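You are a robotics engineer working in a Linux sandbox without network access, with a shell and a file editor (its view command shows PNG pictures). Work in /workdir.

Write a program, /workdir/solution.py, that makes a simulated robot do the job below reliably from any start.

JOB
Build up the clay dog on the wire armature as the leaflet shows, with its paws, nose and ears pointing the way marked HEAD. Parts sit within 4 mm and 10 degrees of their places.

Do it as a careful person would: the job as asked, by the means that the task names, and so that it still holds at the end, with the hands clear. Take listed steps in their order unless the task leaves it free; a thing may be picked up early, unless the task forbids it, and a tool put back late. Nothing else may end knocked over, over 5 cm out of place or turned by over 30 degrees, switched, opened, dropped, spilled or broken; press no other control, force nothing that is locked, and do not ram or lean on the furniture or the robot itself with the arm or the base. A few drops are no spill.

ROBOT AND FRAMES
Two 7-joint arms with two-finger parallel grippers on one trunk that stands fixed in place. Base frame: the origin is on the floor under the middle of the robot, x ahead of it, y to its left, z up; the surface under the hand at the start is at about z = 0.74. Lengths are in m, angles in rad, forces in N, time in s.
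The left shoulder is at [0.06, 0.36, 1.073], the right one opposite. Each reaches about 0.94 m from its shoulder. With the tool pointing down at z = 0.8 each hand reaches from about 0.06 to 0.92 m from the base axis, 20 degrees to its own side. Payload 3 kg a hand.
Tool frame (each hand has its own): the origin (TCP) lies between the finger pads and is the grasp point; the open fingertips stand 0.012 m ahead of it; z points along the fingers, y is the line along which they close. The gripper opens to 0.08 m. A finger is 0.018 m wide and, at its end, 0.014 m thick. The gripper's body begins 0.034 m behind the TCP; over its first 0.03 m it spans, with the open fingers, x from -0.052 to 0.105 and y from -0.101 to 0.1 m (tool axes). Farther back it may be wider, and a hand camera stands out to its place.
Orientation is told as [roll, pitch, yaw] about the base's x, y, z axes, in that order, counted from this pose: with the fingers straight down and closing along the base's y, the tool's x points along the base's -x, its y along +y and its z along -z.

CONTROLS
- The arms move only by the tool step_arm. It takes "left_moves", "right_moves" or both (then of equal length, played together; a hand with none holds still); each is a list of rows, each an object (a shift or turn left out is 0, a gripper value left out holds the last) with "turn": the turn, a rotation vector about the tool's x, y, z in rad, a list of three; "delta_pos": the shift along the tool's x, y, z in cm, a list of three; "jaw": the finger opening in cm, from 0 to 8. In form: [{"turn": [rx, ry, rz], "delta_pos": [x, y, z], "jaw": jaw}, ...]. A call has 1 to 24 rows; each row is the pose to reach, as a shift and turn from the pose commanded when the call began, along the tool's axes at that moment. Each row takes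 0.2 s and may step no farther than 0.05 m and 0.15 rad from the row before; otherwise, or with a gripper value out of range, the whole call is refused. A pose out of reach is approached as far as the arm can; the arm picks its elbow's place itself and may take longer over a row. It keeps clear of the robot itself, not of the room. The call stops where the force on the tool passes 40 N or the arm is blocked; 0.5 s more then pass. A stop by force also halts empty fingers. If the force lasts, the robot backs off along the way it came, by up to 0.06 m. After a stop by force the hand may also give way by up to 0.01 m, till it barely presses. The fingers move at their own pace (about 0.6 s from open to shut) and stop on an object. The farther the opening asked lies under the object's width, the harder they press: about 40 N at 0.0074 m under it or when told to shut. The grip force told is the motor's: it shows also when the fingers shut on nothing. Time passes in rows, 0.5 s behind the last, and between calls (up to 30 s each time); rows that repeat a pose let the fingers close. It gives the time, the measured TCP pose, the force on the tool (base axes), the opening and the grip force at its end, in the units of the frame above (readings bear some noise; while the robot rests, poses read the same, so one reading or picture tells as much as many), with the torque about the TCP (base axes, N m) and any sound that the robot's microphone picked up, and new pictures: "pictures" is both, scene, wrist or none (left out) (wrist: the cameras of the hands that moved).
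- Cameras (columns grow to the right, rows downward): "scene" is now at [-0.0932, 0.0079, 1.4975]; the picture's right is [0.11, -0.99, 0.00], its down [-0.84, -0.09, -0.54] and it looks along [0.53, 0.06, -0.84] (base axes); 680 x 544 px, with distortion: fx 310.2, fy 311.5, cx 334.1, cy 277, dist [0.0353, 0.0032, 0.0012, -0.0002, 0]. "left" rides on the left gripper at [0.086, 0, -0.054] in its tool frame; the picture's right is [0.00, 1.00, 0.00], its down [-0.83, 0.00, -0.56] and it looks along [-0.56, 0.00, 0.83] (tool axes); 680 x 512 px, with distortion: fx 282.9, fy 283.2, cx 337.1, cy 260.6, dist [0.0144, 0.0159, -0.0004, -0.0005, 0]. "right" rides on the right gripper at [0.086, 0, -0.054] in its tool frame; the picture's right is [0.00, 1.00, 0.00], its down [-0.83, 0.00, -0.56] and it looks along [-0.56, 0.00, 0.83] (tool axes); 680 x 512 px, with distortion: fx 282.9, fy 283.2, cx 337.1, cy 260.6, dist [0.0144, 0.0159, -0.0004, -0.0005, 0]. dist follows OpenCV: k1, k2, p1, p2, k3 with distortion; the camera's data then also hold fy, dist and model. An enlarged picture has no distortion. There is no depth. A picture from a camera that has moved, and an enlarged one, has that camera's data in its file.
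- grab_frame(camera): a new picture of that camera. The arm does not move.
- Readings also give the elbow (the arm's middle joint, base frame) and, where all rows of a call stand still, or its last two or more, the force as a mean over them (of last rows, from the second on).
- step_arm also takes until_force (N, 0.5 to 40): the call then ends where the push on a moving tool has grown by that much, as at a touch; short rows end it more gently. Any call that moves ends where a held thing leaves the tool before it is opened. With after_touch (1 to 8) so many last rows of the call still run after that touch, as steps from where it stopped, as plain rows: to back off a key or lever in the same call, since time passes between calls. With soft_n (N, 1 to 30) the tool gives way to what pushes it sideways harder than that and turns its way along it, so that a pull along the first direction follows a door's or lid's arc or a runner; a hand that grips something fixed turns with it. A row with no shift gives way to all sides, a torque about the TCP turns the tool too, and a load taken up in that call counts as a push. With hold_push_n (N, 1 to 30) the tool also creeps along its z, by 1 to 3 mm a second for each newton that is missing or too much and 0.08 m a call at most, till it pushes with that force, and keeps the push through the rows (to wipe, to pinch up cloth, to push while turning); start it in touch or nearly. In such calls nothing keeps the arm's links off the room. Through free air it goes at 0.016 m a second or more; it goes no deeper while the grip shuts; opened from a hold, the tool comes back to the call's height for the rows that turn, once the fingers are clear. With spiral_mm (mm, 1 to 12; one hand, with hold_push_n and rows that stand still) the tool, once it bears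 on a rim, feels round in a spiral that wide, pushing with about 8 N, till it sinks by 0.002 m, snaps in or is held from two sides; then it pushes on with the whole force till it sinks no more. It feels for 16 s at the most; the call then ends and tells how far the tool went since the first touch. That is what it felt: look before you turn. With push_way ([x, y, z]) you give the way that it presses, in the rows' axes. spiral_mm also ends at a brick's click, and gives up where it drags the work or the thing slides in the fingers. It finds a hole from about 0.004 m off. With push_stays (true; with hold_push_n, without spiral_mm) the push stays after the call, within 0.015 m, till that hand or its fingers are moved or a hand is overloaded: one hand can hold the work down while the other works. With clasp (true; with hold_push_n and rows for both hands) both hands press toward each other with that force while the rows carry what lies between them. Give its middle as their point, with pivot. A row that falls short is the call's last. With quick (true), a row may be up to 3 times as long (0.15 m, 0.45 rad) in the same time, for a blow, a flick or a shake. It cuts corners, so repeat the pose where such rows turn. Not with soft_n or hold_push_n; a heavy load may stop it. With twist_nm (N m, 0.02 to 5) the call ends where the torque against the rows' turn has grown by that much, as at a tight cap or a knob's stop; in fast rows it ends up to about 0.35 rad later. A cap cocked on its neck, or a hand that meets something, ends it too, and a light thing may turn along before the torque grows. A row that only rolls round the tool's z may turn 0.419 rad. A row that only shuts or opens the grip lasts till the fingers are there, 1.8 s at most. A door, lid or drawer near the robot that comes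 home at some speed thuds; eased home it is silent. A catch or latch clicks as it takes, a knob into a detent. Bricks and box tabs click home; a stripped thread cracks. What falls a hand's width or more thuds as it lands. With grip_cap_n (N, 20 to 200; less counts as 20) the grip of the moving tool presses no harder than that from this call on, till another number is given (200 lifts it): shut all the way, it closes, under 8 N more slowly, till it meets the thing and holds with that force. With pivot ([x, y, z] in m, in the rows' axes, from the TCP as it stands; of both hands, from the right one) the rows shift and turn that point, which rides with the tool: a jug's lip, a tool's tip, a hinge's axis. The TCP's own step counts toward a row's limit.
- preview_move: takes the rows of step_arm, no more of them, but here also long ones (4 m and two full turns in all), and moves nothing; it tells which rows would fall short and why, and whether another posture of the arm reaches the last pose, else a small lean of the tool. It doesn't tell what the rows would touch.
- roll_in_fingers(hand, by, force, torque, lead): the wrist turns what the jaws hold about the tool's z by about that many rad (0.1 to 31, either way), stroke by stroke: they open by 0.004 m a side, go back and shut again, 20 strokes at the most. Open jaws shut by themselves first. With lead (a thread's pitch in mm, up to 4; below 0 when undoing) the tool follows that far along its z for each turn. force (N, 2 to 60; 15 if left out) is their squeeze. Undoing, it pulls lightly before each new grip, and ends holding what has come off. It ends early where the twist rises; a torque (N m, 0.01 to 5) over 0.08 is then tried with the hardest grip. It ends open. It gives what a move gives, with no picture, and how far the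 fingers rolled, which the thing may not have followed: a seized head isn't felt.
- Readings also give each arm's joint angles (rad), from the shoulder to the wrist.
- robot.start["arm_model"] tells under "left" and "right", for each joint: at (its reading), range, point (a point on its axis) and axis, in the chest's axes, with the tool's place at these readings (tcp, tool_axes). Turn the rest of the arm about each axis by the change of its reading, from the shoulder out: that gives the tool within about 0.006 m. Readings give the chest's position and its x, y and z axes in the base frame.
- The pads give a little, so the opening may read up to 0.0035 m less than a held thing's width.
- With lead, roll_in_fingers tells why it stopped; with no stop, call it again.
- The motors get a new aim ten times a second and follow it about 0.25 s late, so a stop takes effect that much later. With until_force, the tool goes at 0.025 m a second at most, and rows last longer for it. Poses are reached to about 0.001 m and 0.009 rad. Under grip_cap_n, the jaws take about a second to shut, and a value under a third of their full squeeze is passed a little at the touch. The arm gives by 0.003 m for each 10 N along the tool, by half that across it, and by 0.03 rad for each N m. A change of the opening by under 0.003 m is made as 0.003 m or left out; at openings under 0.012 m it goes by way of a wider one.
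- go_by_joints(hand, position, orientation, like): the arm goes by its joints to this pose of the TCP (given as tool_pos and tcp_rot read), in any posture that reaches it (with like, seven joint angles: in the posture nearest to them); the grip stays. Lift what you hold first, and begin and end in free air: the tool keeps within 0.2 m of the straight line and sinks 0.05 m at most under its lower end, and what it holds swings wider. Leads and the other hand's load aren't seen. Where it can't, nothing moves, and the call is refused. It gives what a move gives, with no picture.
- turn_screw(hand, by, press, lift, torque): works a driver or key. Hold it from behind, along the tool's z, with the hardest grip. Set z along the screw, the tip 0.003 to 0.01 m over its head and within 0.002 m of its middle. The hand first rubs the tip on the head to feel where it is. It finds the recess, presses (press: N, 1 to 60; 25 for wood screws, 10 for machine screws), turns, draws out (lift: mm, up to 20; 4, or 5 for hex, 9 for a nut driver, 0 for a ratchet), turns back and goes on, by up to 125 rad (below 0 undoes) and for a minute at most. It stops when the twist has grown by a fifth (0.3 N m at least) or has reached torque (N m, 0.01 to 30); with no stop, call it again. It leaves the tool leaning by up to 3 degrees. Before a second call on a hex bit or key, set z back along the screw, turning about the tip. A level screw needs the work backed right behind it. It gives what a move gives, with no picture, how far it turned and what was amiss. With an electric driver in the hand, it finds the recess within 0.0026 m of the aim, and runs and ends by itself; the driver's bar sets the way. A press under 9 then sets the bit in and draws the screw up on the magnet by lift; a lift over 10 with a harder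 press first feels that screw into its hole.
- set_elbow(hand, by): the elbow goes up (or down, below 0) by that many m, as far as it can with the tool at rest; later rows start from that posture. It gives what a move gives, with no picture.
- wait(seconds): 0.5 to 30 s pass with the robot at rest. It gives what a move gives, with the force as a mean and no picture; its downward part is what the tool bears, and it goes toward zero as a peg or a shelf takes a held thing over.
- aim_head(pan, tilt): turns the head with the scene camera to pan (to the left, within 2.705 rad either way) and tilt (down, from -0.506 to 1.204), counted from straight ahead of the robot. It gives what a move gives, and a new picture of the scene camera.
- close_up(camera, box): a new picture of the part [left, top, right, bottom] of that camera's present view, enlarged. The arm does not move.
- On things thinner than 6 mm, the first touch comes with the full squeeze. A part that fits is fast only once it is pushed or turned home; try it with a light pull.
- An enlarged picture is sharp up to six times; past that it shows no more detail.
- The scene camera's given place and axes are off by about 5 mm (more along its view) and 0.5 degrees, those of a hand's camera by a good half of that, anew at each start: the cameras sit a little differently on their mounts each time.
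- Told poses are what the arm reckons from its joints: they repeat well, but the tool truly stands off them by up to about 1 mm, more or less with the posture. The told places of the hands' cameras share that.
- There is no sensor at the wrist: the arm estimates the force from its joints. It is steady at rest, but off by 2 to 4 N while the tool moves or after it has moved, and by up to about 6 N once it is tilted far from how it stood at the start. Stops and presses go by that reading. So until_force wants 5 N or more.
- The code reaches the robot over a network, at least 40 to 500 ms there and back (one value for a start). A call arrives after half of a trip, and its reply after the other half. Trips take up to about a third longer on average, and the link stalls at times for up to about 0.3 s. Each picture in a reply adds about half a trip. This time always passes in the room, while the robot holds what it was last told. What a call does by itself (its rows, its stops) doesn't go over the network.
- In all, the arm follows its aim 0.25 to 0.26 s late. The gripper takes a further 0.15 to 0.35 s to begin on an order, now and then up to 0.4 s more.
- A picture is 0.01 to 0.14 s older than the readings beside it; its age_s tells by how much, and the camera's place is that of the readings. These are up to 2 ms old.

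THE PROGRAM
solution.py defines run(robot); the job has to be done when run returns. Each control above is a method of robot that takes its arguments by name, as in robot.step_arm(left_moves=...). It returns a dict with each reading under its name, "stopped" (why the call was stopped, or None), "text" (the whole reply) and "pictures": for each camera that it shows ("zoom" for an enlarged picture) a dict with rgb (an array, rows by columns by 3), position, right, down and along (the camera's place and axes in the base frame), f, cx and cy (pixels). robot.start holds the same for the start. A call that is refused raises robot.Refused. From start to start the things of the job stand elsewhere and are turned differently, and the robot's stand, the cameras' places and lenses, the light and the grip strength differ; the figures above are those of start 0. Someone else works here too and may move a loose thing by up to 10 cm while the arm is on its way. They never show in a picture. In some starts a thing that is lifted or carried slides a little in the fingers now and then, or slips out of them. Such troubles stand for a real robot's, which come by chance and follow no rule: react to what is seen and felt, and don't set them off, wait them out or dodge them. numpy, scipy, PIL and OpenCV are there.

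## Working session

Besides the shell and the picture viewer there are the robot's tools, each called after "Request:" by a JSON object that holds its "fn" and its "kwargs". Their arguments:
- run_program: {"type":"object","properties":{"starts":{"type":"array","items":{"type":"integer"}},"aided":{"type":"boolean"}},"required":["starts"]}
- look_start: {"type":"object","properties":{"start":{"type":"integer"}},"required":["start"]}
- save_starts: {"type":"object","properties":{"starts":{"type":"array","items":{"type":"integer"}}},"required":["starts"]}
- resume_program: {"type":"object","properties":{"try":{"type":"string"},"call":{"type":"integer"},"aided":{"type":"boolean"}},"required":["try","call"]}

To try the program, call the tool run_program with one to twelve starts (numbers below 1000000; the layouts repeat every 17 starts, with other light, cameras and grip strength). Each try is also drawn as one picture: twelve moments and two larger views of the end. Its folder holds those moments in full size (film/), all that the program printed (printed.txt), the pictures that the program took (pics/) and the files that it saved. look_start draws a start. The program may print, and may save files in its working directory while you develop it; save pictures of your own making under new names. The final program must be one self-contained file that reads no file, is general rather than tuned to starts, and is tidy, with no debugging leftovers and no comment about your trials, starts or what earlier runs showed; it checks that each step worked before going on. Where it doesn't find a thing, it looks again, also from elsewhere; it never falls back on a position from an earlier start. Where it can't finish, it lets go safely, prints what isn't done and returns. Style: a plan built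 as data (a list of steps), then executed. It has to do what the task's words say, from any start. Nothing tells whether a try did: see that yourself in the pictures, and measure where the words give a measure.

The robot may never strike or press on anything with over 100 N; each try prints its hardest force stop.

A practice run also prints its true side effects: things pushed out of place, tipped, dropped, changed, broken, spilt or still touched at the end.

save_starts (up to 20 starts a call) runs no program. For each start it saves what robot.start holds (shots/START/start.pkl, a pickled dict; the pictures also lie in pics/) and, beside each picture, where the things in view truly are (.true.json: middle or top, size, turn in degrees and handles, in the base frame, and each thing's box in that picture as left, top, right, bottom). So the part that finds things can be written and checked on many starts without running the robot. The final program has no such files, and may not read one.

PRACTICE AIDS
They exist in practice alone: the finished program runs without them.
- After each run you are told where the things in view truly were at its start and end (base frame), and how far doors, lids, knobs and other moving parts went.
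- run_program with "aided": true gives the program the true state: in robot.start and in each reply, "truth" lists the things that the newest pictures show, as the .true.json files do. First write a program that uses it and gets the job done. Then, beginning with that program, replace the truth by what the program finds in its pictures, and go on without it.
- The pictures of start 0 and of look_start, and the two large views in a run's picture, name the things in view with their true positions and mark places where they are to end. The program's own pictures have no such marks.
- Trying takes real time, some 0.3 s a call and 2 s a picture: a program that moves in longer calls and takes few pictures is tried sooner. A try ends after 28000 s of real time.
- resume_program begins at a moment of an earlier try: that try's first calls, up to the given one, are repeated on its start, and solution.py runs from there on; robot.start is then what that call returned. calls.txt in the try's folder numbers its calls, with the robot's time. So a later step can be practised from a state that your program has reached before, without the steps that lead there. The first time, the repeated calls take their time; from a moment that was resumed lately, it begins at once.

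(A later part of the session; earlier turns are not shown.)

Request:
{"fn": "run_program", "kwargs": {"starts": [102,105,107,110,112,113,116], "aided": true}}

```text
start 102: the program ran to its end; ended at 139 s after 100 calls; force stops 0; side effects: none; picture: runs/013_start102/film.png
truly, at the start (base frame, m): clay front paw middle [0.402, 0.099, 0.766], turned -36.0 degrees; clay front paw middle [0.385, 0.021, 0.766], turned 137.0 degrees; clay hind paw middle [0.294, -0.269, 0.767], turned -129.0 degrees; clay hind paw middle [0.299, -0.046, 0.767], turned -149.0 degrees; clay upper foreleg middle [0.6, 0.303, 0.776], turned 58.0 degrees; clay upper foreleg middle [0.515, 0.216, 0.776], turned -105.0 degrees; clay thigh middle [0.461, -0.399, 0.765], turned 131.0 degrees; clay thigh middle [0.485, -0.209, 0.777], turned -52.0 degrees; clay breast middle [0.587, 0.206, 0.788], turned -90.0 degrees; clay rump middle [0.619, -0.065, 0.771], turned -86.0 degrees; clay ribcage middle [0.406, -0.115, 0.764], turned -5.0 degrees; clay back strip middle [0.584, -0.363, 0.76], turned 112.0 degrees; clay neck middle [0.589, 0.425, 0.755], turned -170.0 degrees; clay tail middle [0.585, -0.25, 0.782], turned -23.0 degrees; clay head middle [0.391, 0.247, 0.766], turned -159.0 degrees; clay ear middle [0.525, 0.382, 0.755], turned -165.0 degrees
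truly, at the end (base frame, m): clay front paw middle [0.402, 0.099, 0.766], turned -36.0 degrees; clay front paw middle [0.385, 0.021, 0.766], turned 137.0 degrees; clay hind paw middle [0.294, -0.269, 0.767], turned -129.0 degrees; clay hind paw middle [0.299, -0.046, 0.767], turned -149.0 degrees; clay upper foreleg middle [0.6, 0.303, 0.776], turned 58.0 degrees; clay upper foreleg middle [0.515, 0.216, 0.776], turned -105.0 degrees; clay thigh middle [0.461, -0.399, 0.765], turned 131.0 degrees; clay thigh middle [0.485, -0.209, 0.777], turned -52.0 degrees; clay breast middle [0.587, 0.206, 0.788], turned -90.0 degrees; clay rump middle [0.619, -0.065, 0.771], turned -86.0 degrees; clay ribcage middle [0.406, -0.115, 0.764], turned -5.0 degrees; clay back strip middle [0.584, -0.363, 0.76], turned 112.0 degrees; clay neck middle [0.589, 0.425, 0.755], turned -170.0 degrees; clay tail middle [0.585, -0.25, 0.782], turned -23.0 degrees; clay head middle [0.391, 0.247, 0.766], turned -159.0 degrees; clay ear middle [0.525, 0.382, 0.755], turned -165.0 degrees
32 100 138.1

start 105: the program ran to its end; ended at 148 s after 100 calls; force stops 0; side effects: none; picture: runs/013_start105/film.png
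truly, at the start (base frame, m): clay front paw middle [0.385, -0.085, 0.766], turned 57.0 degrees; clay front paw middle [0.37, -0.003, 0.766], turned 167.0 degrees; clay hind paw middle [0.364, -0.313, 0.767], turned -112.0 degrees; clay hind paw middle [0.438, -0.175, 0.767], turned 157.0 degrees; clay upper foreleg middle [0.436, -0.122, 0.764], turned -162.0 degrees; clay upper foreleg middle [0.393, 0.344, 0.764], turned -149.0 degrees; clay thigh middle [0.722, -0.096, 0.765], turned -9.0 degrees; clay thigh middle [0.444, -0.41, 0.777], turned 68.0 degrees; clay breast middle [0.455, 0.39, 0.777], turned -43.0 degrees; clay rump middle [0.441, -0.494, 0.777], turned -163.0 degrees; clay ribcage middle [0.428, -0.297, 0.785], turned -93.0 degrees; clay back strip middle [0.716, -0.253, 0.748], turned -19.0 degrees; clay neck middle [0.506, 0.168, 0.782], turned -169.0 degrees; clay tail middle [0.637, -0.427, 0.782], turned 156.0 degrees; clay head middle [0.659, 0.238, 0.771], turned 57.0 degrees; clay ear middle [0.561, 0.21, 0.767], turned 84.0 degrees
truly, at the end (base frame, m): clay front paw middle [0.385, -0.085, 0.766], turned 57.0 degrees; clay front paw middle [0.37, -0.003, 0.766], turned 167.0 degrees; clay hind paw middle [0.364, -0.313, 0.767], turned -112.0 degrees; clay hind paw middle [0.438, -0.175, 0.767], turned 157.0 degrees; clay upper foreleg middle [0.436, -0.122, 0.764], turned -162.0 degrees; clay upper foreleg middle [0.393, 0.344, 0.764], turned -149.0 degrees; clay thigh middle [0.722, -0.096, 0.765], turned -9.0 degrees; clay thigh middle [0.444, -0.41, 0.777], turned 68.0 degrees; clay breast middle [0.455, 0.39, 0.777], turned -43.0 degrees; clay rump middle [0.441, -0.494, 0.777], turned -163.0 degrees; clay ribcage middle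 [0.428, -0.297, 0.785], turned -93.0 degrees; clay back strip middle [0.716, -0.253, 0.748], turned -19.0 degrees; clay neck middle [0.506, 0.168, 0.782], turned -169.0 degrees; clay tail middle [0.637, -0.427, 0.782], turned 156.0 degrees; clay head middle [0.659, 0.238, 0.771], turned 57.0 degrees; clay ear middle [0.561, 0.21, 0.767], turned 84.0 degrees
32 100 147.4

start 107: the program ran to its end; ended at 123 s after 100 calls; force stops 0; side effects: none; picture: runs/013_start107/film.png
truly, at the start (base frame, m): clay front paw middle [0.696, 0.171, 0.766], turned 130.0 degrees; clay front paw middle [0.351, 0.305, 0.766], turned 171.0 degrees; clay hind paw middle [0.368, -0.078, 0.767], turned -47.0 degrees; clay hind paw middle [0.36, -0.266, 0.749], turned 97.0 degrees; clay upper foreleg middle [0.635, 0.422, 0.776], turned -158.0 degrees; clay upper foreleg middle [0.565, 0.51, 0.764], turned -51.0 degrees; clay thigh middle [0.76, -0.149, 0.765], turned 80.0 degrees; clay thigh middle [0.392, -0.208, 0.75], turned 94.0 degrees; clay breast middle [0.346, 0.135, 0.776], turned -39.0 degrees; clay rump middle [0.408, 0.039, 0.771], turned 72.0 degrees; clay ribcage middle [0.484, -0.306, 0.773], turned 3.0 degrees; clay back strip middle [0.678, -0.303, 0.76], turned 171.0 degrees; clay neck middle [0.387, 0.398, 0.77], turned -171.0 degrees; clay tail middle [0.364, -0.127, 0.77], turned 20.0 degrees; clay head middle [0.416, 0.515, 0.759], turned 43.0 degrees; clay ear middle [0.614, 0.464, 0.767], turned -129.0 degrees
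truly, at the end (base frame, m): clay front paw middle [0.696, 0.171, 0.766], turned 130.0 degrees; clay front paw middle [0.351, 0.305, 0.766], turned 171.0 degrees; clay hind paw middle [0.368, -0.078, 0.767], turned -47.0 degrees; clay hind paw middle [0.36, -0.266, 0.749], turned 97.0 degrees; clay upper foreleg middle [0.635, 0.422, 0.776], turned -158.0 degrees; clay upper foreleg middle [0.565, 0.51, 0.764], turned -51.0 degrees; clay thigh middle [0.76, -0.149, 0.765], turned 80.0 degrees; clay thigh middle [0.392, -0.208, 0.75], turned 94.0 degrees; clay breast middle [0.346, 0.135, 0.776], turned -39.0 degrees; clay rump middle [0.408, 0.039, 0.771], turned 72.0 degrees; clay ribcage middle [0.484, -0.306, 0.773], turned 3.0 degrees; clay back strip middle [0.678, -0.303, 0.76], turned 171.0 degrees; clay neck middle [0.387, 0.398, 0.77], turned -171.0 degrees; clay tail middle [0.364, -0.127, 0.77], turned 20.0 degrees; clay head middle [0.416, 0.515, 0.759], turned 43.0 degrees; clay ear middle [0.614, 0.464, 0.767], turned -129.0 degrees
32 100 122.5

start 110: the program ran to its end; ended at 125 s after 100 calls; force stops 0; side effects: none; picture: runs/013_start110/film.png
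truly, at the start (base frame, m): clay front paw middle [0.34, 0.003, 0.766], turned 171.0 degrees; clay front paw middle [0.306, 0.392, 0.766], turned 12.0 degrees; clay hind paw middle [0.483, -0.386, 0.767], turned 167.0 degrees; clay hind paw middle [0.405, -0.235, 0.779], turned -109.0 degrees; clay upper foreleg middle [0.637, 0.248, 0.764], turned -14.0 degrees; clay upper foreleg middle [0.639, 0.331, 0.764], turned -131.0 degrees; clay thigh middle [0.55, -0.349, 0.765], turned 163.0 degrees; clay thigh middle [0.592, -0.167, 0.777], turned 100.0 degrees; clay breast middle [0.36, 0.119, 0.776], turned 15.0 degrees; clay rump middle [0.677, -0.175, 0.771], turned -12.0 degrees; clay ribcage middle [0.374, -0.073, 0.773], turned -159.0 degrees; clay back strip middle [0.629, -0.081, 0.754], turned 49.0 degrees; clay neck middle [0.45, 0.226, 0.782], turned -149.0 degrees; clay tail middle [0.627, -0.241, 0.77], turned -91.0 degrees; clay head middle [0.482, 0.473, 0.754], turned -24.0 degrees; clay ear middle [0.383, 0.469, 0.755], turned -72.0 degrees
truly, at the end (base frame, m): clay front paw middle [0.34, 0.003, 0.766], turned 171.0 degrees; clay front paw middle [0.306, 0.392, 0.766], turned 12.0 degrees; clay hind paw middle [0.483, -0.386, 0.767], turned 167.0 degrees; clay hind paw middle [0.405, -0.235, 0.779], turned -109.0 degrees; clay upper foreleg middle [0.637, 0.248, 0.764], turned -14.0 degrees; clay upper foreleg middle [0.639, 0.331, 0.764], turned -131.0 degrees; clay thigh middle [0.55, -0.349, 0.765], turned 163.0 degrees; clay thigh middle [0.592, -0.167, 0.777], turned 100.0 degrees; clay breast middle [0.36, 0.119, 0.776], turned 15.0 degrees; clay rump middle [0.677, -0.175, 0.771], turned -12.0 degrees; clay ribcage middle [0.374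, -0.073, 0.773], turned -159.0 degrees; clay back strip middle [0.629, -0.081, 0.754], turned 49.0 degrees; clay neck middle [0.45, 0.226, 0.782], turned -149.0 degrees; clay tail middle [0.627, -0.241, 0.77], turned -91.0 degrees; clay head middle [0.482, 0.473, 0.754], turned -24.0 degrees; clay ear middle [0.383, 0.469, 0.755], turned -72.0 degrees
32 100 125.2

start 112: the program ran to its end; ended at 138 s after 100 calls; force stops 0; side effects: none; picture: runs/013_start112/film.png
truly, at the start (base frame, m): clay front paw middle [0.341, 0.157, 0.766], turned -173.0 degrees; clay front paw middle [0.355, 0.307, 0.766], turned 35.0 degrees; clay hind paw middle [0.363, -0.192, 0.767], turned -84.0 degrees; clay hind paw middle [0.481, -0.324, 0.779], turned -107.0 degrees; clay upper foreleg middle [0.342, -0.063, 0.764], turned 165.0 degrees; clay upper foreleg middle [0.648, 0.366, 0.776], turned -174.0 degrees; clay thigh middle [0.411, -0.126, 0.765], turned 17.0 degrees; clay thigh middle [0.596, -0.406, 0.765], turned 59.0 degrees; clay breast middle [0.438, 0.061, 0.776], turned 120.0 degrees; clay rump middle [0.554, -0.281, 0.783], turned -2.0 degrees; clay ribcage middle [0.645, -0.201, 0.785], turned 136.0 degrees; clay back strip middle [0.719, -0.317, 0.748], turned 125.0 degrees; clay neck middle [0.51, 0.323, 0.782], turned 93.0 degrees; clay tail middle [0.648, -0.129, 0.77], turned 124.0 degrees; clay head middle [0.344, 0.09, 0.759], turned 50.0 degrees; clay ear middle [0.688, 0.201, 0.755], turned -171.0 degrees
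truly, at the end (base frame, m): clay front paw middle [0.341, 0.157, 0.766], turned -173.0 degrees; clay front paw middle [0.355, 0.307, 0.766], turned 35.0 degrees; clay hind paw middle [0.363, -0.192, 0.767], turned -84.0 degrees; clay hind paw middle [0.481, -0.324, 0.779], turned -107.0 degrees; clay upper foreleg middle [0.342, -0.063, 0.764], turned 165.0 degrees; clay upper foreleg middle [0.648, 0.366, 0.776], turned -174.0 degrees; clay thigh middle [0.411, -0.126, 0.765], turned 17.0 degrees; clay thigh middle [0.596, -0.406, 0.765], turned 59.0 degrees; clay breast middle [0.438, 0.061, 0.776], turned 120.0 degrees; clay rump middle [0.554, -0.281, 0.783], turned -2.0 degrees; clay ribcage middle [0.645, -0.201, 0.785], turned 136.0 degrees; clay back strip middle [0.719, -0.317, 0.748], turned 125.0 degrees; clay neck middle [0.51, 0.323, 0.782], turned 93.0 degrees; clay tail middle [0.648, -0.129, 0.77], turned 124.0 degrees; clay head middle [0.344, 0.09, 0.759], turned 50.0 degrees; clay ear middle [0.688, 0.201, 0.755], turned -171.0 degrees
32 100 137.3

start 113: the program ran to its end; ended at 114 s after 100 calls; force stops 0; side effects: none; picture: runs/013_start113/film.png
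truly, at the start (base frame, m): clay front paw middle [0.496, -0.09, 0.766], turned 166.0 degrees; clay front paw middle [0.481, 0.052, 0.766], turned 37.0 degrees; clay hind paw middle [0.446, -0.105, 0.767], turned -78.0 degrees; clay hind paw middle [0.493, -0.262, 0.779], turned 68.0 degrees; clay upper foreleg middle [0.744, 0.257, 0.776], turned 140.0 degrees; clay upper foreleg middle [0.493, 0.198, 0.764], turned -25.0 degrees; clay thigh middle [0.638, -0.357, 0.751], turned -1.0 degrees; clay thigh middle [0.538, 0.021, 0.765], turned 2.0 degrees; clay breast middle [0.765, 0.164, 0.776], turned -27.0 degrees; clay rump middle [0.52, -0.392, 0.771], turned -159.0 degrees; clay ribcage middle [0.753, -0.082, 0.773], turned -102.0 degrees; clay back strip middle [0.656, -0.319, 0.76], turned -81.0 degrees; clay neck middle [0.675, 0.47, 0.776], turned 109.0 degrees; clay tail middle [0.478, -0.013, 0.77], turned -58.0 degrees; clay head middle [0.626, 0.264, 0.771], turned -179.0 degrees; clay ear middle [0.608, 0.443, 0.767], turned 144.0 degrees
truly, at the end (base frame, m): clay front paw middle [0.496, -0.09, 0.766], turned 166.0 degrees; clay front paw middle [0.481, 0.052, 0.766], turned 37.0 degrees; clay hind paw middle [0.446, -0.105, 0.767], turned -78.0 degrees; clay hind paw middle [0.493, -0.262, 0.779], turned 68.0 degrees; clay upper foreleg middle [0.744, 0.257, 0.776], turned 140.0 degrees; clay upper foreleg middle [0.493, 0.198, 0.764], turned -25.0 degrees; clay thigh middle [0.638, -0.357, 0.751], turned -1.0 degrees; clay thigh middle [0.538, 0.021, 0.765], turned 2.0 degrees; clay breast middle [0.765, 0.164, 0.776], turned -27.0 degrees; clay rump middle [0.52, -0.392, 0.771], turned -159.0 degrees; clay ribcage middle [0.753, -0.082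, 0.773], turned -102.0 degrees; clay back strip middle [0.656, -0.319, 0.76], turned -81.0 degrees; clay neck middle [0.675, 0.47, 0.776], turned 109.0 degrees; clay tail middle [0.478, -0.013, 0.77], turned -58.0 degrees; clay head middle [0.626, 0.264, 0.771], turned -179.0 degrees; clay ear middle [0.608, 0.443, 0.767], turned 144.0 degrees
32 100 113.6

start 116: the program ran to its end; ended at 138 s after 100 calls; force stops 0; side effects: none; picture: runs/013_start116/film.png
truly, at the start (base frame, m): clay front paw middle [0.426, 0.147, 0.766], turned -173.0 degrees; clay front paw middle [0.352, 0.015, 0.766], turned 143.0 degrees; clay hind paw middle [0.639, 0.067, 0.767], turned 69.0 degrees; clay hind paw middle [0.426, 0.092, 0.767], turned -126.0 degrees; clay upper foreleg middle [0.362, -0.042, 0.764], turned 98.0 degrees; clay upper foreleg middle [0.714, 0.071, 0.764], turned 30.0 degrees; clay thigh middle [0.357, -0.253, 0.765], turned -165.0 degrees; clay thigh middle [0.43, -0.05, 0.765], turned -2.0 degrees; clay breast middle [0.341, 0.321, 0.776], turned -46.0 degrees; clay rump middle [0.682, -0.112, 0.777], turned 85.0 degrees; clay ribcage middle [0.736, -0.027, 0.773], turned 0.0 degrees; clay back strip middle [0.702, -0.198, 0.755], turned -170.0 degrees; clay neck middle [0.707, 0.19, 0.77], turned -145.0 degrees; clay tail middle [0.706, -0.249, 0.77], turned 169.0 degrees; clay head middle [0.696, 0.373, 0.759], turned 30.0 degrees; clay ear middle [0.35, 0.196, 0.755], turned 0.0 degrees
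truly, at the end (base frame, m): clay front paw middle [0.426, 0.147, 0.766], turned -173.0 degrees; clay front paw middle [0.352, 0.015, 0.766], turned 143.0 degrees; clay hind paw middle [0.639, 0.067, 0.767], turned 69.0 degrees; clay hind paw middle [0.426, 0.092, 0.767], turned -126.0 degrees; clay upper foreleg middle [0.362, -0.042, 0.764], turned 98.0 degrees; clay upper foreleg middle [0.714, 0.071, 0.764], turned 30.0 degrees; clay thigh middle [0.357, -0.253, 0.765], turned -165.0 degrees; clay thigh middle [0.43, -0.05, 0.765], turned -2.0 degrees; clay breast middle [0.341, 0.321, 0.776], turned -46.0 degrees; clay rump middle [0.682, -0.112, 0.777], turned 85.0 degrees; clay ribcage middle [0.736, -0.027, 0.773], turned 0.0 degrees; clay back strip middle [0.702, -0.198, 0.755], turned -170.0 degrees; clay neck middle [0.707, 0.19, 0.77], turned -145.0 degrees; clay tail middle [0.706, -0.249, 0.77], turned 169.0 degrees; clay head middle [0.696, 0.373, 0.759], turned 30.0 degrees; clay ear middle [0.35, 0.196, 0.755], turned 0.0 degrees
32 100 137.2
```

```bash
cd /workdir && ls && ls src dev runs && cat src/a_head.py
```

```text
dev
dev.txt
pics
runs
shots
solution.py
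src
start0
v
dev:
__pycache__
ba.py
ba2.py
build.py
dog.py
fit2.py
fit3.py
fitmodel.py
lib.py
mod
phys.py
rec.py
scan.py
ses
shape.py
split.py
t1.py
t2.py
t3.py
t4.py
t5.py
t6.py
t7.py
t8.py
vis.py

runs:
002_start0
003_start0
004_start0
005_start6
006_start6
008_start2
008_start6
009_start1
009_start23
009_start40
009_start6
010_start1
010_start23
010_start40
011_start40
012_start10
012_start40
013_start102
013_start105
013_start107
013_start110
013_start112
013_start113
013_start116

src:
a_head.py
d_picture.py
m_robot.py
"""Builds the clay dog on its wire armature.

The hand cameras map the table, find the armature and tell each clay part by its outline. For each
step of PLAN a grip is sought that is free both where the part lies and at its seat; if there is
none, the part is first set down in a better way. The other hand's camera then measures how the part
sits in the fingers, the part is lowered onto its wire or peg, and its place is checked in pictures.

Lengths are in metres and angles in radians, unless noted. The armature's frame lies in the middle
of the board's top, with x toward HEAD. A part's frame lies between its holes on its underside, with
the armature's axes once the part is in place.
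"""
from collections import namedtuple
from functools import cached_property

import cv2
import numpy as np
from scipy import ndimage
from scipy.spatial import ConvexHull
from scipy.spatial.transform import Rotation

# The leaflet. Seats and the top of the wire or peg are in mm in the armature's frame; "on" names the
# part whose pegs carry this one.
Step = namedtuple("Step", "part seats peg_top on", defaults=[None])
PLAN = [
    Step("front paw", [(55, 14.5, 0), (55, -14.5, 0)], 139),
    Step("hind paw", [(-68, 14.5, 0), (-68, -14.5, 0)], 139),
    Step("upper foreleg", [(55, 14.5, 51.8), (55, -14.5, 51.8)], 139),
    Step("thigh", [(-68, 14.5, 54.1), (-68, -14.5, 54.1)], 139),
    Step("rump", [(-68, 0, 104.2)], 139),
    Step("breast", [(55, 0, 100.5)], 139),
    Step("ribcage", [(2, 0, 94.3)], 124),
    Step("back strip", [(-13.8, 0.5, 152.4)], 160, "ribcage"),
    Step("tail", [(-79.6, 0, 151.8)], 165.5, "rump"),
    Step("neck", [(63, 0, 152.3)], 172, "breast"),
    Step("head", [(74, 0, 196.4)], 212, "neck"),
    Step("ear", [(70.7, 10.5, 225.6), (70.7, -10.5, 225.6)], 234.2, "head"),
]

# The workplace.
TABLE, MAT_TOP, BOARD_TOP = 0.740, 0.752, 0.768
AREA = np.array([[0.14, -0.62], [0.92, 0.62]])
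BOARD = np.array([[0.125, 0.055, 0], [-0.125, 0.055, 0], [-0.125, -0.055, 0], [0.125, -0.055, 0]])
WIRES = np.array([[0.055, 0.0145, 0], [0.055, -0.0145, 0], [-0.068, 0.0145, 0], [-0.068, -0.0145, 0]])
WIRE_TOP = 0.139
POST = np.array([0.002, 0, 0])
TRAVEL = 1.19                           # height of the tool for long moves and for most pictures
SHOW_AT = np.array([0.43, 0, 1.17])     # where a held part is shown to the other hand's camera

# The robot. The hand is a set of boxes in the tool frame: low corner, high corner, and the finger
# (-1 or 1) that the box moves with.
SIDE = {"left": 1, "right": -1}
OTHER = {"left": "right", "right": "left"}
HAND = [
    ((-0.009, 0, -0.008), (0.009, 0.015, 0.012), 1),
    ((-0.009, -0.015, -0.008), (0.009, 0, 0.012), -1),
    ((-0.0105, 0.003, -0.034), (0.0105, 0.027, -0.008), 1),
    ((-0.0105, -0.027, -0.034), (0.0105, -0.003, -0.008), -1),
    ((-0.021, -0.102, -0.06), (0.021, 0.102, -0.033), 0),
    ((-0.032, -0.104, -0.125), (0.032, 0.104, -0.06), 0),
    ((-0.052, -0.016, -0.078), (-0.03, 0.016, -0.042), 0),
    ((0.068, -0.014, -0.081), (0.106, 0.014, -0.046), 0),
    ((0.02, -0.006, -0.095), (0.08, 0.006, -0.072), 0),
    ((-0.048, -0.088, -0.16), (0.048, 0.088, -0.1), 0),
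]
POINTING_DOWN = np.diag([-1.0, 1.0, -1.0])
CAMERA_AT = np.array([0.0865, 0, -0.054])
CAMERA_AXES = np.array([[0, 1, 0], [-0.8271, 0, -0.5622], [-0.5622, 0, 0.8271]]).T
FULL_OPEN = 0.08
GRIP_FORCE = 25
UP = np.array([0.0, 0.0, 1.0])


# ---------------------------------------------------------------------------------------- geometry

def pose(rotation=np.eye(3), position=np.zeros(3)):
    rotation, position = np.asarray(rotation), np.asarray(position)
    result = np.zeros(np.broadcast_shapes(rotation.shape[:-2], position.shape[:-1]) + (4, 4))
    result[..., :3, :3], result[..., :3, 3], result[..., 3, 3] = rotation, position, 1
    return result


def inverse(frame):
    back = np.swapaxes(frame[..., :3, :3], -1, -2)
    return pose(back, -(back @ frame[..., :3, 3:])[..., 0])


def apply(frame, points):
    if frame.ndim == 2:
        return points @ frame[:3, :3].T + frame[:3, 3]
    return points @ np.swapaxes(frame[:, :3, :3], 1, 2) + frame[:, None, :3, 3]


def turn(vector):
    return Rotation.from_rotvec(vector).as_matrix()


def turn_z(angle):
    return turn(np.multiply.outer(angle, UP))


def turn_vector(rotation):
    return Rotation.from_matrix(rotation).as_rotvec()


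def heading(frame):
    return np.arctan2(frame[1, 0] - frame[0, 1], frame[0, 0] + frame[1, 1])


def raised(frame, height):
    return pose(position=np.multiply.outer(height, UP)) @ frame


def unit(vectors):
    return vectors / (np.linalg.norm(vectors, axis=-1, keepdims=True) + 1e-12)


def circle(count):
    angles = 2 * np.pi * np.arange(count) / count
    return np.c_[np.cos(angles), np.sin(angles)]


def grid(*axes):
    return np.stack(np.meshgrid(*axes, indexing="ij"), -1)


def facing(azimuth, tilt=0.0):
    """Tool axes with the camera looking toward the azimuth and the fingers tilted that way."""
    return turn_z(azimuth) @ turn([0, -tilt, 0]) @ POINTING_DOWN


def between(start, goal, step, angle=0.13):
    """Evenly spaced poses on the straight way from start to goal, the goal included."""
    spin, shift = turn_vector(start[:3, :3].T @ goal[:3, :3]), goal[:3, 3] - start[:3, 3]
    count = int(max(np.linalg.norm(shift) / step, np.linalg.norm(spin) / angle)) + 1
    shares = np.arange(1, count + 1)[:, None] / count
    return pose(start[:3, :3] @ turn(shares * spin), start[:3, 3] + shares * shift)


def hand_boxes(opening):
    return np.array([[low, high] + np.array([0, side * opening / 2, 0]) for low, high, side in HAND])


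def hidden(points, eye, tool, opening, margin=0.0015):
    """Which of the points a hand hides from the eye."""
    boxes, local = hand_boxes(opening), apply(inverse(tool), points)
    way = apply(inverse(tool), eye) - local + 1e-12
    first, second = (boxes[:, None, 0] - margin - local) / way, (boxes[:, None, 1] + margin - local) / way
    enter, leave = np.minimum(first, second).max(2), np.maximum(first, second).min(2)
    return ((enter < leave) & (leave > 0) & (enter < 1)).any(0)


class Arm:
    """The kinematics of one arm, for many postures at once."""

    REST = np.array([0, 0, 0, 2.2, 0, 1.0, -0.8])
    WEIGHT = np.array([0.3, 0.1, 1, 0.05, 1, 0.3, 0.1])

    def __init__(self, start, hand):
        model = start["arm_model"][hand]
        chest = pose(np.transpose(start["chest axes"]), start["chest position"])
        self.zero, (self.low, self.high) = np.array(model["at"]), np.transpose(model["range"])
        self.points = apply(chest, np.array(model["point"]))
        self.axes = unit(np.array(model["axis"]) @ chest[:3, :3].T)
        self.cross = np.cross(np.eye(3), self.axes[:, None])
        self.tool = chest @ pose(turn(turn_vector(np.transpose(model["tool_axes"]))), model["tcp"])

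    def forward(self, joints):
        """The tool's poses, and a point on each joint's axis with that axis."""
        angles = (joints - self.zero)[..., None, None]
        turns = np.eye(3) + np.sin(angles) * self.cross + (1 - np.cos(angles)) * (self.cross @ self.cross)
        rotation, shift, points, axes = np.eye(3)[None], np.zeros((len(joints), 3)), [], []
        for joint in range(7):
            points.append(rotation @ self.points[joint] + shift)
            rotation = rotation @ turns[:, joint]
            axes.append(rotation @ self.axes[joint])
            shift = points[-1] - rotation @ self.points[joint]
        return pose(rotation, shift) @ self.tool, np.stack(points, 1), np.stack(axes, 1)

    def strain(self, joints):
        """How awkward postures are (far from rest, near a limit, wrist straight), and the gradient."""
        over = np.maximum(joints - self.high + 0.45, 0) - np.maximum(self.low + 0.45 - joints, 0)
        over[:, 5] -= np.maximum(0.5 - joints[:, 5], 0)
        away = joints - self.REST
        return (self.WEIGHT * away ** 2 + 20 * over ** 2).sum(1), self.WEIGHT * away + 20 * over

    def solve(self, goals, joints, rounds=50, ease=0.25):
        """Postures that reach the goals, sought from the given ones, and their strain (inf: not reached)."""
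        for left in range(rounds, 0, -1):
            tool, points, axes = self.forward(joints)
            spin = turn_vector(goals[:, :3, :3] @ np.swapaxes(tool[:, :3, :3], 1, 2))
            error = np.hstack([goals[:, :3, 3] - tool[:, :3, 3], 0.3 * spin])[..., None]
            rates = np.concatenate([np.cross(axes, tool[:, None, :3, 3] - points), 0.3 * axes], 2)
            jacobian = np.swapaxes(rates, 1, 2)
            wish = -np.clip(self.strain(joints)[1] * ease * (left > 8), -0.15, 0.15)[..., None]
            rest = np.linalg.solve(jacobian @ rates + 2e-4 * np.eye(6), error - jacobian @ wish)
            change = (wish + rates @ rest)[..., 0]
            change *= np.minimum(1, 0.4 / (np.abs(change).max(1, keepdims=True) + 1e-9))
            joints = np.clip(joints + change, self.low + 0.06, self.high - 0.06)
        return joints, np.where(np.linalg.norm(error, axis=(1, 2)) < 1e-3, self.strain(joints)[0], np.inf)

    def best(self, goals):
        """The easiest posture for each goal, and its strain."""
        seeds = self.REST + np.outer([-1.8, 0, 1.8], np.eye(7)[6])
        joints, strain = self.solve(np.repeat(goals, 3, 0), np.tile(seeds, (len(goals), 1)))
        pick = 3 * np.arange(len(goals)) + strain.reshape(-1, 3).argmin(1)
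        return joints[pick], strain[pick]

    def balls(self, joints):
        """Centres and radii of balls that enclose the wrist and the forearm."""
        _, points, axes = self.forward(joints)
        elbow, wrist, flange = points[:, 3], points[:, 5], points[:, 6]
        back, out = unit(elbow - wrist), axes[:, 5]
        centres = [flange + 0.05 * axes[:, 6], flange + 0.11 * axes[:, 6], wrist, wrist + 0.075 * out,
                   wrist + 0.08 * (back + out), wrist + 0.16 * back + 0.05 * out, wrist + 0.24 * back,
                   wrist + 0.32 * back]
        return np.stack(centres, 1), np.array([0.055, 0.06, 0.06, 0.06, 0.055, 0.065, 0.075, 0.08])

    def above(self, goals):
        """Poses at travel height over the goals, drawn in or out to where the arm reaches well."""
        tops = raised(goals, TRAVEL - goals[:, 2, 3])
        out = tops[:, :2, 3] - 0.2 * tops[:, :2, 2] - self.points[0, :2]
        radius = np.linalg.norm(out, axis=1, keepdims=True)
        tops[:, :2, 3] += out * (np.clip(radius, 0.36, 0.64) / radius - 1)
        return tops
```

```bash
cd /workdir && cat src/d_picture.py src/m_robot.py dev/build.py dev/rec.py solution.py
```

```text
# ---------------------------------------------------------------------------------------- pictures

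class Camera:
    """A hand camera: its lens, the error of its mount and the colour in which it shows the table."""

    def __init__(self, shot):
        self.focal, self.centre = shot["f"], np.array([shot["cx"], shot["cy"]])
        self.size = np.array(shot["rgb"].shape[1::-1])
        self.mount = np.zeros(6)
        self.table_colour = None

    def box(self, target, radius, fingers):
        """The part of the view around a ball that is given in the tool frame."""
        local = (target - CAMERA_AT) @ CAMERA_AXES
        middle = self.centre + self.focal * local[:2] / local[2]
        room = np.array([self.size[0], self.size[1] if fingers else self.centre[1] + 0.24 * self.focal])
        half = np.clip(radius * self.focal * np.linalg.norm(local) / local[2] ** 2, 43, room[1] / 2)
        span = np.minimum(2 * half * self.size / self.size[1], room)
        corner = np.clip(middle - span / 2, 0, room - span)
        return [int(value) for value in (*corner, *(corner + span))]

    def learn_colour(self, pictures):
        pixels = np.vstack([cv2.blur(picture.rgb, (5, 5))[::8, ::8].reshape(-1, 3) for picture in pictures])
        green = pixels[:, 1] / (pixels[:, 0] + 1.0 * pixels[:, 2] + 5)
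        self.table_colour = np.median(pixels[green > np.percentile(green, 75)], 0)


class Picture:
    """An enlarged picture. "screen" is the pose and opening of a hand that may hide things in it."""

    def __init__(self, shot, camera, screen=None):
        self.rgb, self.camera, self.screen = shot["rgb"], camera, screen
        axes = np.stack([shot["right"], shot["down"], shot["along"]], 1)
        self.told = pose(turn(turn_vector(axes)), shot["position"])
        self.focal, self.centre = shot["f"], np.array([shot["cx"], shot["cy"]]) - 0.5
        self.size = np.array(self.rgb.shape[1::-1])
        self.holder = np.eye(4)
        self.place()

    def place(self, shift=np.zeros(3)):
        mount = self.camera.mount
        self.frame = pose(position=shift) @ self.told @ pose(turn(mount[:3]), mount[3:])
        self.eye = self.frame[:3, 3]

    @cached_property
    def colour(self):
        return cv2.GaussianBlur(self.rgb.astype(np.float32), (0, 0), 0.8)

    @cached_property
    def clay(self):
        """Above zero on clay, brass and wood, below it on all else."""
        red, _, blue = self.camera.table_colour
        return self.colour[..., 0] - np.float32(2 * red / blue) * self.colour[..., 2]

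    @cached_property
    def gap(self):
        """The distance in pixels to the rim of the clay, below zero within it."""
        mask = (self.clay > 2).astype(np.uint8)
        return cv2.distanceTransform(1 - mask, cv2.DIST_L2, 3) - cv2.distanceTransform(mask, cv2.DIST_L2, 3)

    def project(self, points):
        local = (points - self.eye) @ self.frame[:3, :3]
        depth = np.maximum(local[..., 2], 0.01)
        return self.centre + self.focal * local[..., :2] / depth[..., None], depth

    def shows(self, pixels, border=4):
        return ((pixels > border) & (pixels < self.size - 1 - border)).all(-1)

    def sample(self, image, pixels):
        pixels = pixels.astype(np.float32)
        return cv2.remap(image, pixels[..., 0], pixels[..., 1], cv2.INTER_LINEAR, None, cv2.BORDER_REPLICATE)

    def nearest(self, image, pixels):
        index = np.clip(pixels + 0.5, 0, self.size - 1).astype(np.int32)
        return image[index[..., 1], index[..., 0]]

    def sight_planes(self, pixels, normals):
        """Normals, in the camera's axes, of the planes of sight through lines in the picture."""
        return unit(np.c_[normals, -(normals * (pixels - self.centre)).sum(1) / self.focal])


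# ------------------------------------------------------------------------------------------ motion

class Trouble(Exception):
    """An attempt has failed in a way that another attempt may mend."""


class Body:
    """Moves the arms and takes pictures."""

    def __init__(self, robot):
        self.robot, self.reading = robot, robot.start
        self.arms = {hand: Arm(robot.start, hand) for hand in SIDE}
        self.cameras = {hand: Camera(robot.start["pictures"][hand]) for hand in SIDE}
        self.parked = set()

    def tool(self, hand):
        rotation = Rotation.from_euler("xyz", self.reading[hand + "_tcp_rot"]).as_matrix()
        return pose(rotation @ POINTING_DOWN, self.reading[hand + "_tool_pos"])

    def opening(self, hand):
        return self.reading[hand + "_grip_width"]

    def joints(self, hand):
        return np.array(self.reading[hand + "_joint angles"])

    def wait(self, seconds=0.5):
        self.reading = self.robot.wait(seconds=seconds)

    def slide(self, hand, *goals, step=0.04, jaw=None, **options):
        """Moves in straight lines through the goals. Gives the reason for a stop, or None."""
        self.parked.discard(hand)
        corners = (self.tool(hand),) + goals
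        way = np.concatenate([between(start, goal, step) for start, goal in zip(corners, goals)])
        for first in range(0, len(way), 22):
            rows = [{"turn": turn_vector(row[:3, :3]).tolist(), "delta_pos": (100 * row[:3, 3]).tolist()}
                    for row in inverse(self.tool(hand)) @ way[first:first + 22]]
            if jaw is not None:
                rows[0]["jaw"] = 100 * float(min(jaw, FULL_OPEN))
            self.reading = self.robot.step_arm(**{hand + "_moves": rows}, **options)
            if self.reading["stopped"]:
                return self.reading["stopped"]
        return None

    def set_jaw(self, hand, opening):
        row = {"jaw": 100 * float(min(opening, FULL_OPEN))}
        self.reading = self.robot.step_arm(**{hand + "_moves": [row]}, grip_cap_n=GRIP_FORCE)
        self.wait()

    def rise(self, hand):
        """Goes straight up until the hand is clear of all that stands on the table."""
        tool = self.tool(hand)
        if tool[2, 3] < TRAVEL - 0.03:
            return self.slide(hand, *way_up(self.arms[hand], tool[None])[0])
        return None

    def swing(self, hand, joints):
        """Goes by the joints to a posture at travel height, if need be by way of easier ones."""
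        self.parked.discard(hand)
        arm = self.arms[hand]
        home = arm.best(pose(facing(0), [[0.5, 0.3 * SIDE[hand], TRAVEL + 0.05]]))[0][0]
        stops = [np.r_[home[:6], end[6]] for end in (self.joints(hand), joints)]
        for route in ([joints], [home, joints], stops + [joints]):
            try:
                for stop in route:
                    goal = arm.forward(stop[None])[0][0]
                    angles = Rotation.from_matrix(goal[:3, :3] @ POINTING_DOWN).as_euler("xyz")
                    self.reading = self.robot.go_by_joints(hand=hand, position=goal[:3, 3].tolist(),
                                                           orientation=angles.tolist(), like=stop.tolist())
                    if self.reading["stopped"]:
                        raise Trouble(f"the {hand} arm was stopped on its way: {self.reading['stopped']}")
                return
            except self.robot.Refused:
                continue
        raise Trouble(f"the {hand} arm found no way")

    def park(self, hand):
        if hand not in self.parked:
            self.rise(hand)
            place = pose(facing(0), [[0.36, 0.62 * SIDE[hand], TRAVEL]])
            self.swing(hand, self.arms[hand].best(place)[0][0])
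            self.parked.add(hand)

    def travel(self, hand, joints):
        """Takes one arm to a posture at travel height, with the other out of the way."""
        self.rise(hand)
        self.park(OTHER[hand])
        self.swing(hand, joints)

    def picture(self, hand, target, radius, fingers=False):
        """An enlarged picture of a ball around the target; the fingers are left out unless asked for."""
        camera, tool = self.cameras[hand], self.tool(hand)
        box = camera.box(apply(inverse(tool), target), radius, fingers)
        shot = self.robot.close_up(camera=hand, box=box)["pictures"]["zoom"]
        return Picture(shot, camera, (tool, self.opening(hand)) if fingers else None)

    def viewpoints(self, target, count, elevations=(42, 55, 75)):
        """Hands and postures at travel height that see the target from directions far apart."""
        options = []
        for hand, arm in self.arms.items():
            tools, ways = [], []
            for elevation in np.radians(elevations):
                for azimuth in np.radians(np.arange(0, 360, 30)):
                    axes = facing(azimuth, max(np.radians(52) - elevation, 0))
                    offset = axes @ CAMERA_AT
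                    way = np.array([np.cos(azimuth), np.sin(azimuth), -np.tan(elevation)])
                    eye = target + way * (TRAVEL + offset[2] - target[2]) / way[2]
                    if 0.2 < (eye - offset)[0] < 0.78 and abs(eye[1]) < 0.66:
                        tools.append(pose(axes, eye - offset))
                        ways.append(unit(way))
            if tools:
                joints, strain = arm.best(np.array(tools))
                options += [(hand, *option) for option in zip(joints, strain, ways) if option[1] < 4]
        chosen = []
        while options and len(chosen) < count:
            def merit(option):
                hand, _, strain, way = option
                apart = min([np.linalg.norm(way - other[3]) for other in chosen], default=1)
                new_hand = bool(chosen) and all(hand != other[0] for other in chosen)
                return apart + 0.5 * way[2] - 0.06 * strain - 0.12 * new_hand
            chosen.append(options.pop(int(np.argmax([merit(option) for option in options]))))
        return [(hand, joints) for hand, joints, _, _ in chosen]

    def look(self, targets, radius, count, **options):
        """Pictures of each target from several sides, taken along a short round."""
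        views = [(*view, target) for target in targets for view in self.viewpoints(target, count, **options)]
        pictures = []
        while views:
            effort = [np.abs(joints - self.joints(hand)).max() + 9 * (hand in self.parked)
                      for hand, joints, _ in views]
            hand, joints, target = views.pop(int(np.argmin(effort)))
            try:
                self.travel(hand, joints)
            except Trouble:
                continue
            self.wait()
            pictures.append(self.picture(hand, target, radius))
        return pictures


def way_up(arm, tools):
    """For each tool pose the corners of its way to travel height: straight up, then over to the top."""
    clear = raised(tools, np.maximum(1.1 - tools[:, 2, 3], 0.02))
    return np.stack([clear, arm.above(tools)], 1)
import glob,pickle,numpy as np
F=pickle.load(open('/workdir/dev/mod/final.pkl','rb'))
def table():
    out=['MODELS = {']
    for n in ['front_paw','hind_paw','upper_foreleg','thigh','rump','breast','ribcage','back_strip','tail','neck','head','ear']:
        m=F[n]['m']; pegs=[tuple(round(v*1e3,1)+0.0 for v in map(float,p[:5]))+(4 if p[5]==4 else 8,) for p in m['pegs']]
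        out.append(f'    "{n.replace("_"," ")}": ("{m["axis"]}", {pegs}, """')
        for t,h in zip(m['t'],m['h']): out.append('        %4d'%round(t*1e4)+''.join(' %3d'%round(v*1e4) for v in h))
        out[-1]+='"""),'
    return '\n'.join(out+['}'])
s=''.join(open(f).read() for f in sorted(glob.glob('/workdir/src/*.py'))).replace('MODELS = {}',table())
open('/workdir/dev/dog.py','w').write(s); print(len(s.split('\n')),'lines; longest',max(map(len,s.split('\n'))))
"""dev only: record and replay robot calls"""
import pickle,cv2,numpy as np
def pack(r):
    r=dict(r); r['pictures']={k:dict(p,rgb=cv2.imencode('.png',p['rgb'])[1]) for k,p in (r.get('pictures') or {}).items()}; return r
def unpack(r):
    r=dict(r); r['pictures']={k:dict(p,rgb=cv2.imdecode(p['rgb'],1)) for k,p in r['pictures'].items()}; return r
class Rec:
    def __init__(s,rb,name='rec.pkl'):
        s.rb=rb; s.start=rb.start; s.Refused=rb.Refused; s.f=open(name,'wb'); s.truth=rb.start.get('truth'); s.n=0; s.put(('start',{},pack(rb.start)))
    def put(s,x): pickle.dump(x,s.f); s.f.flush()
    def __getattr__(s,name):
        def call(**kw):
            s.n+=1
            try: r=getattr(s.rb,name)(**kw)
            except s.rb.Refused as e: s.put((name,kw,str(e))); raise
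            s.put((name,kw,pack(r))); return r
        return call
def read(name):
    L=[]
    with open(name,'rb') as f:
        while True:
            try: L.append(pickle.load(f))
            except Exception: return L
class End(BaseException): pass
class Replay:
    class Refused(Exception): pass
    def __init__(s,name,stop=None): s.L=read(name); s.start=unpack(s.L[0][2]); s.n=0; s.stop=stop
    def __getattr__(s,name):
        def call(**kw):
            s.n+=1
            if s.n>=len(s.L) or s.n==s.stop: raise End(f'end at {s.n}')
            nm,k,r=s.L[s.n]
            if nm!=name: raise End(f'call {s.n}: {name} instead of {nm}')
            if isinstance(r,str): raise s.Refused(r)
            return unpack(r)
        return call
import sys; sys.path.insert(0,'/workdir/dev')
from dog import *
from rec import Rec
def run(robot):
    r=Rec(robot); b=Body(r)
    for h in SIDE: b.rise(h)
    P=b.look([np.array([x,y,0.76]) for x in (0.34,0.64) for y in (-.4,-.14,.14,.4)],0.24,4)
    print(len(P),r.n,b.reading['time_s'])
```

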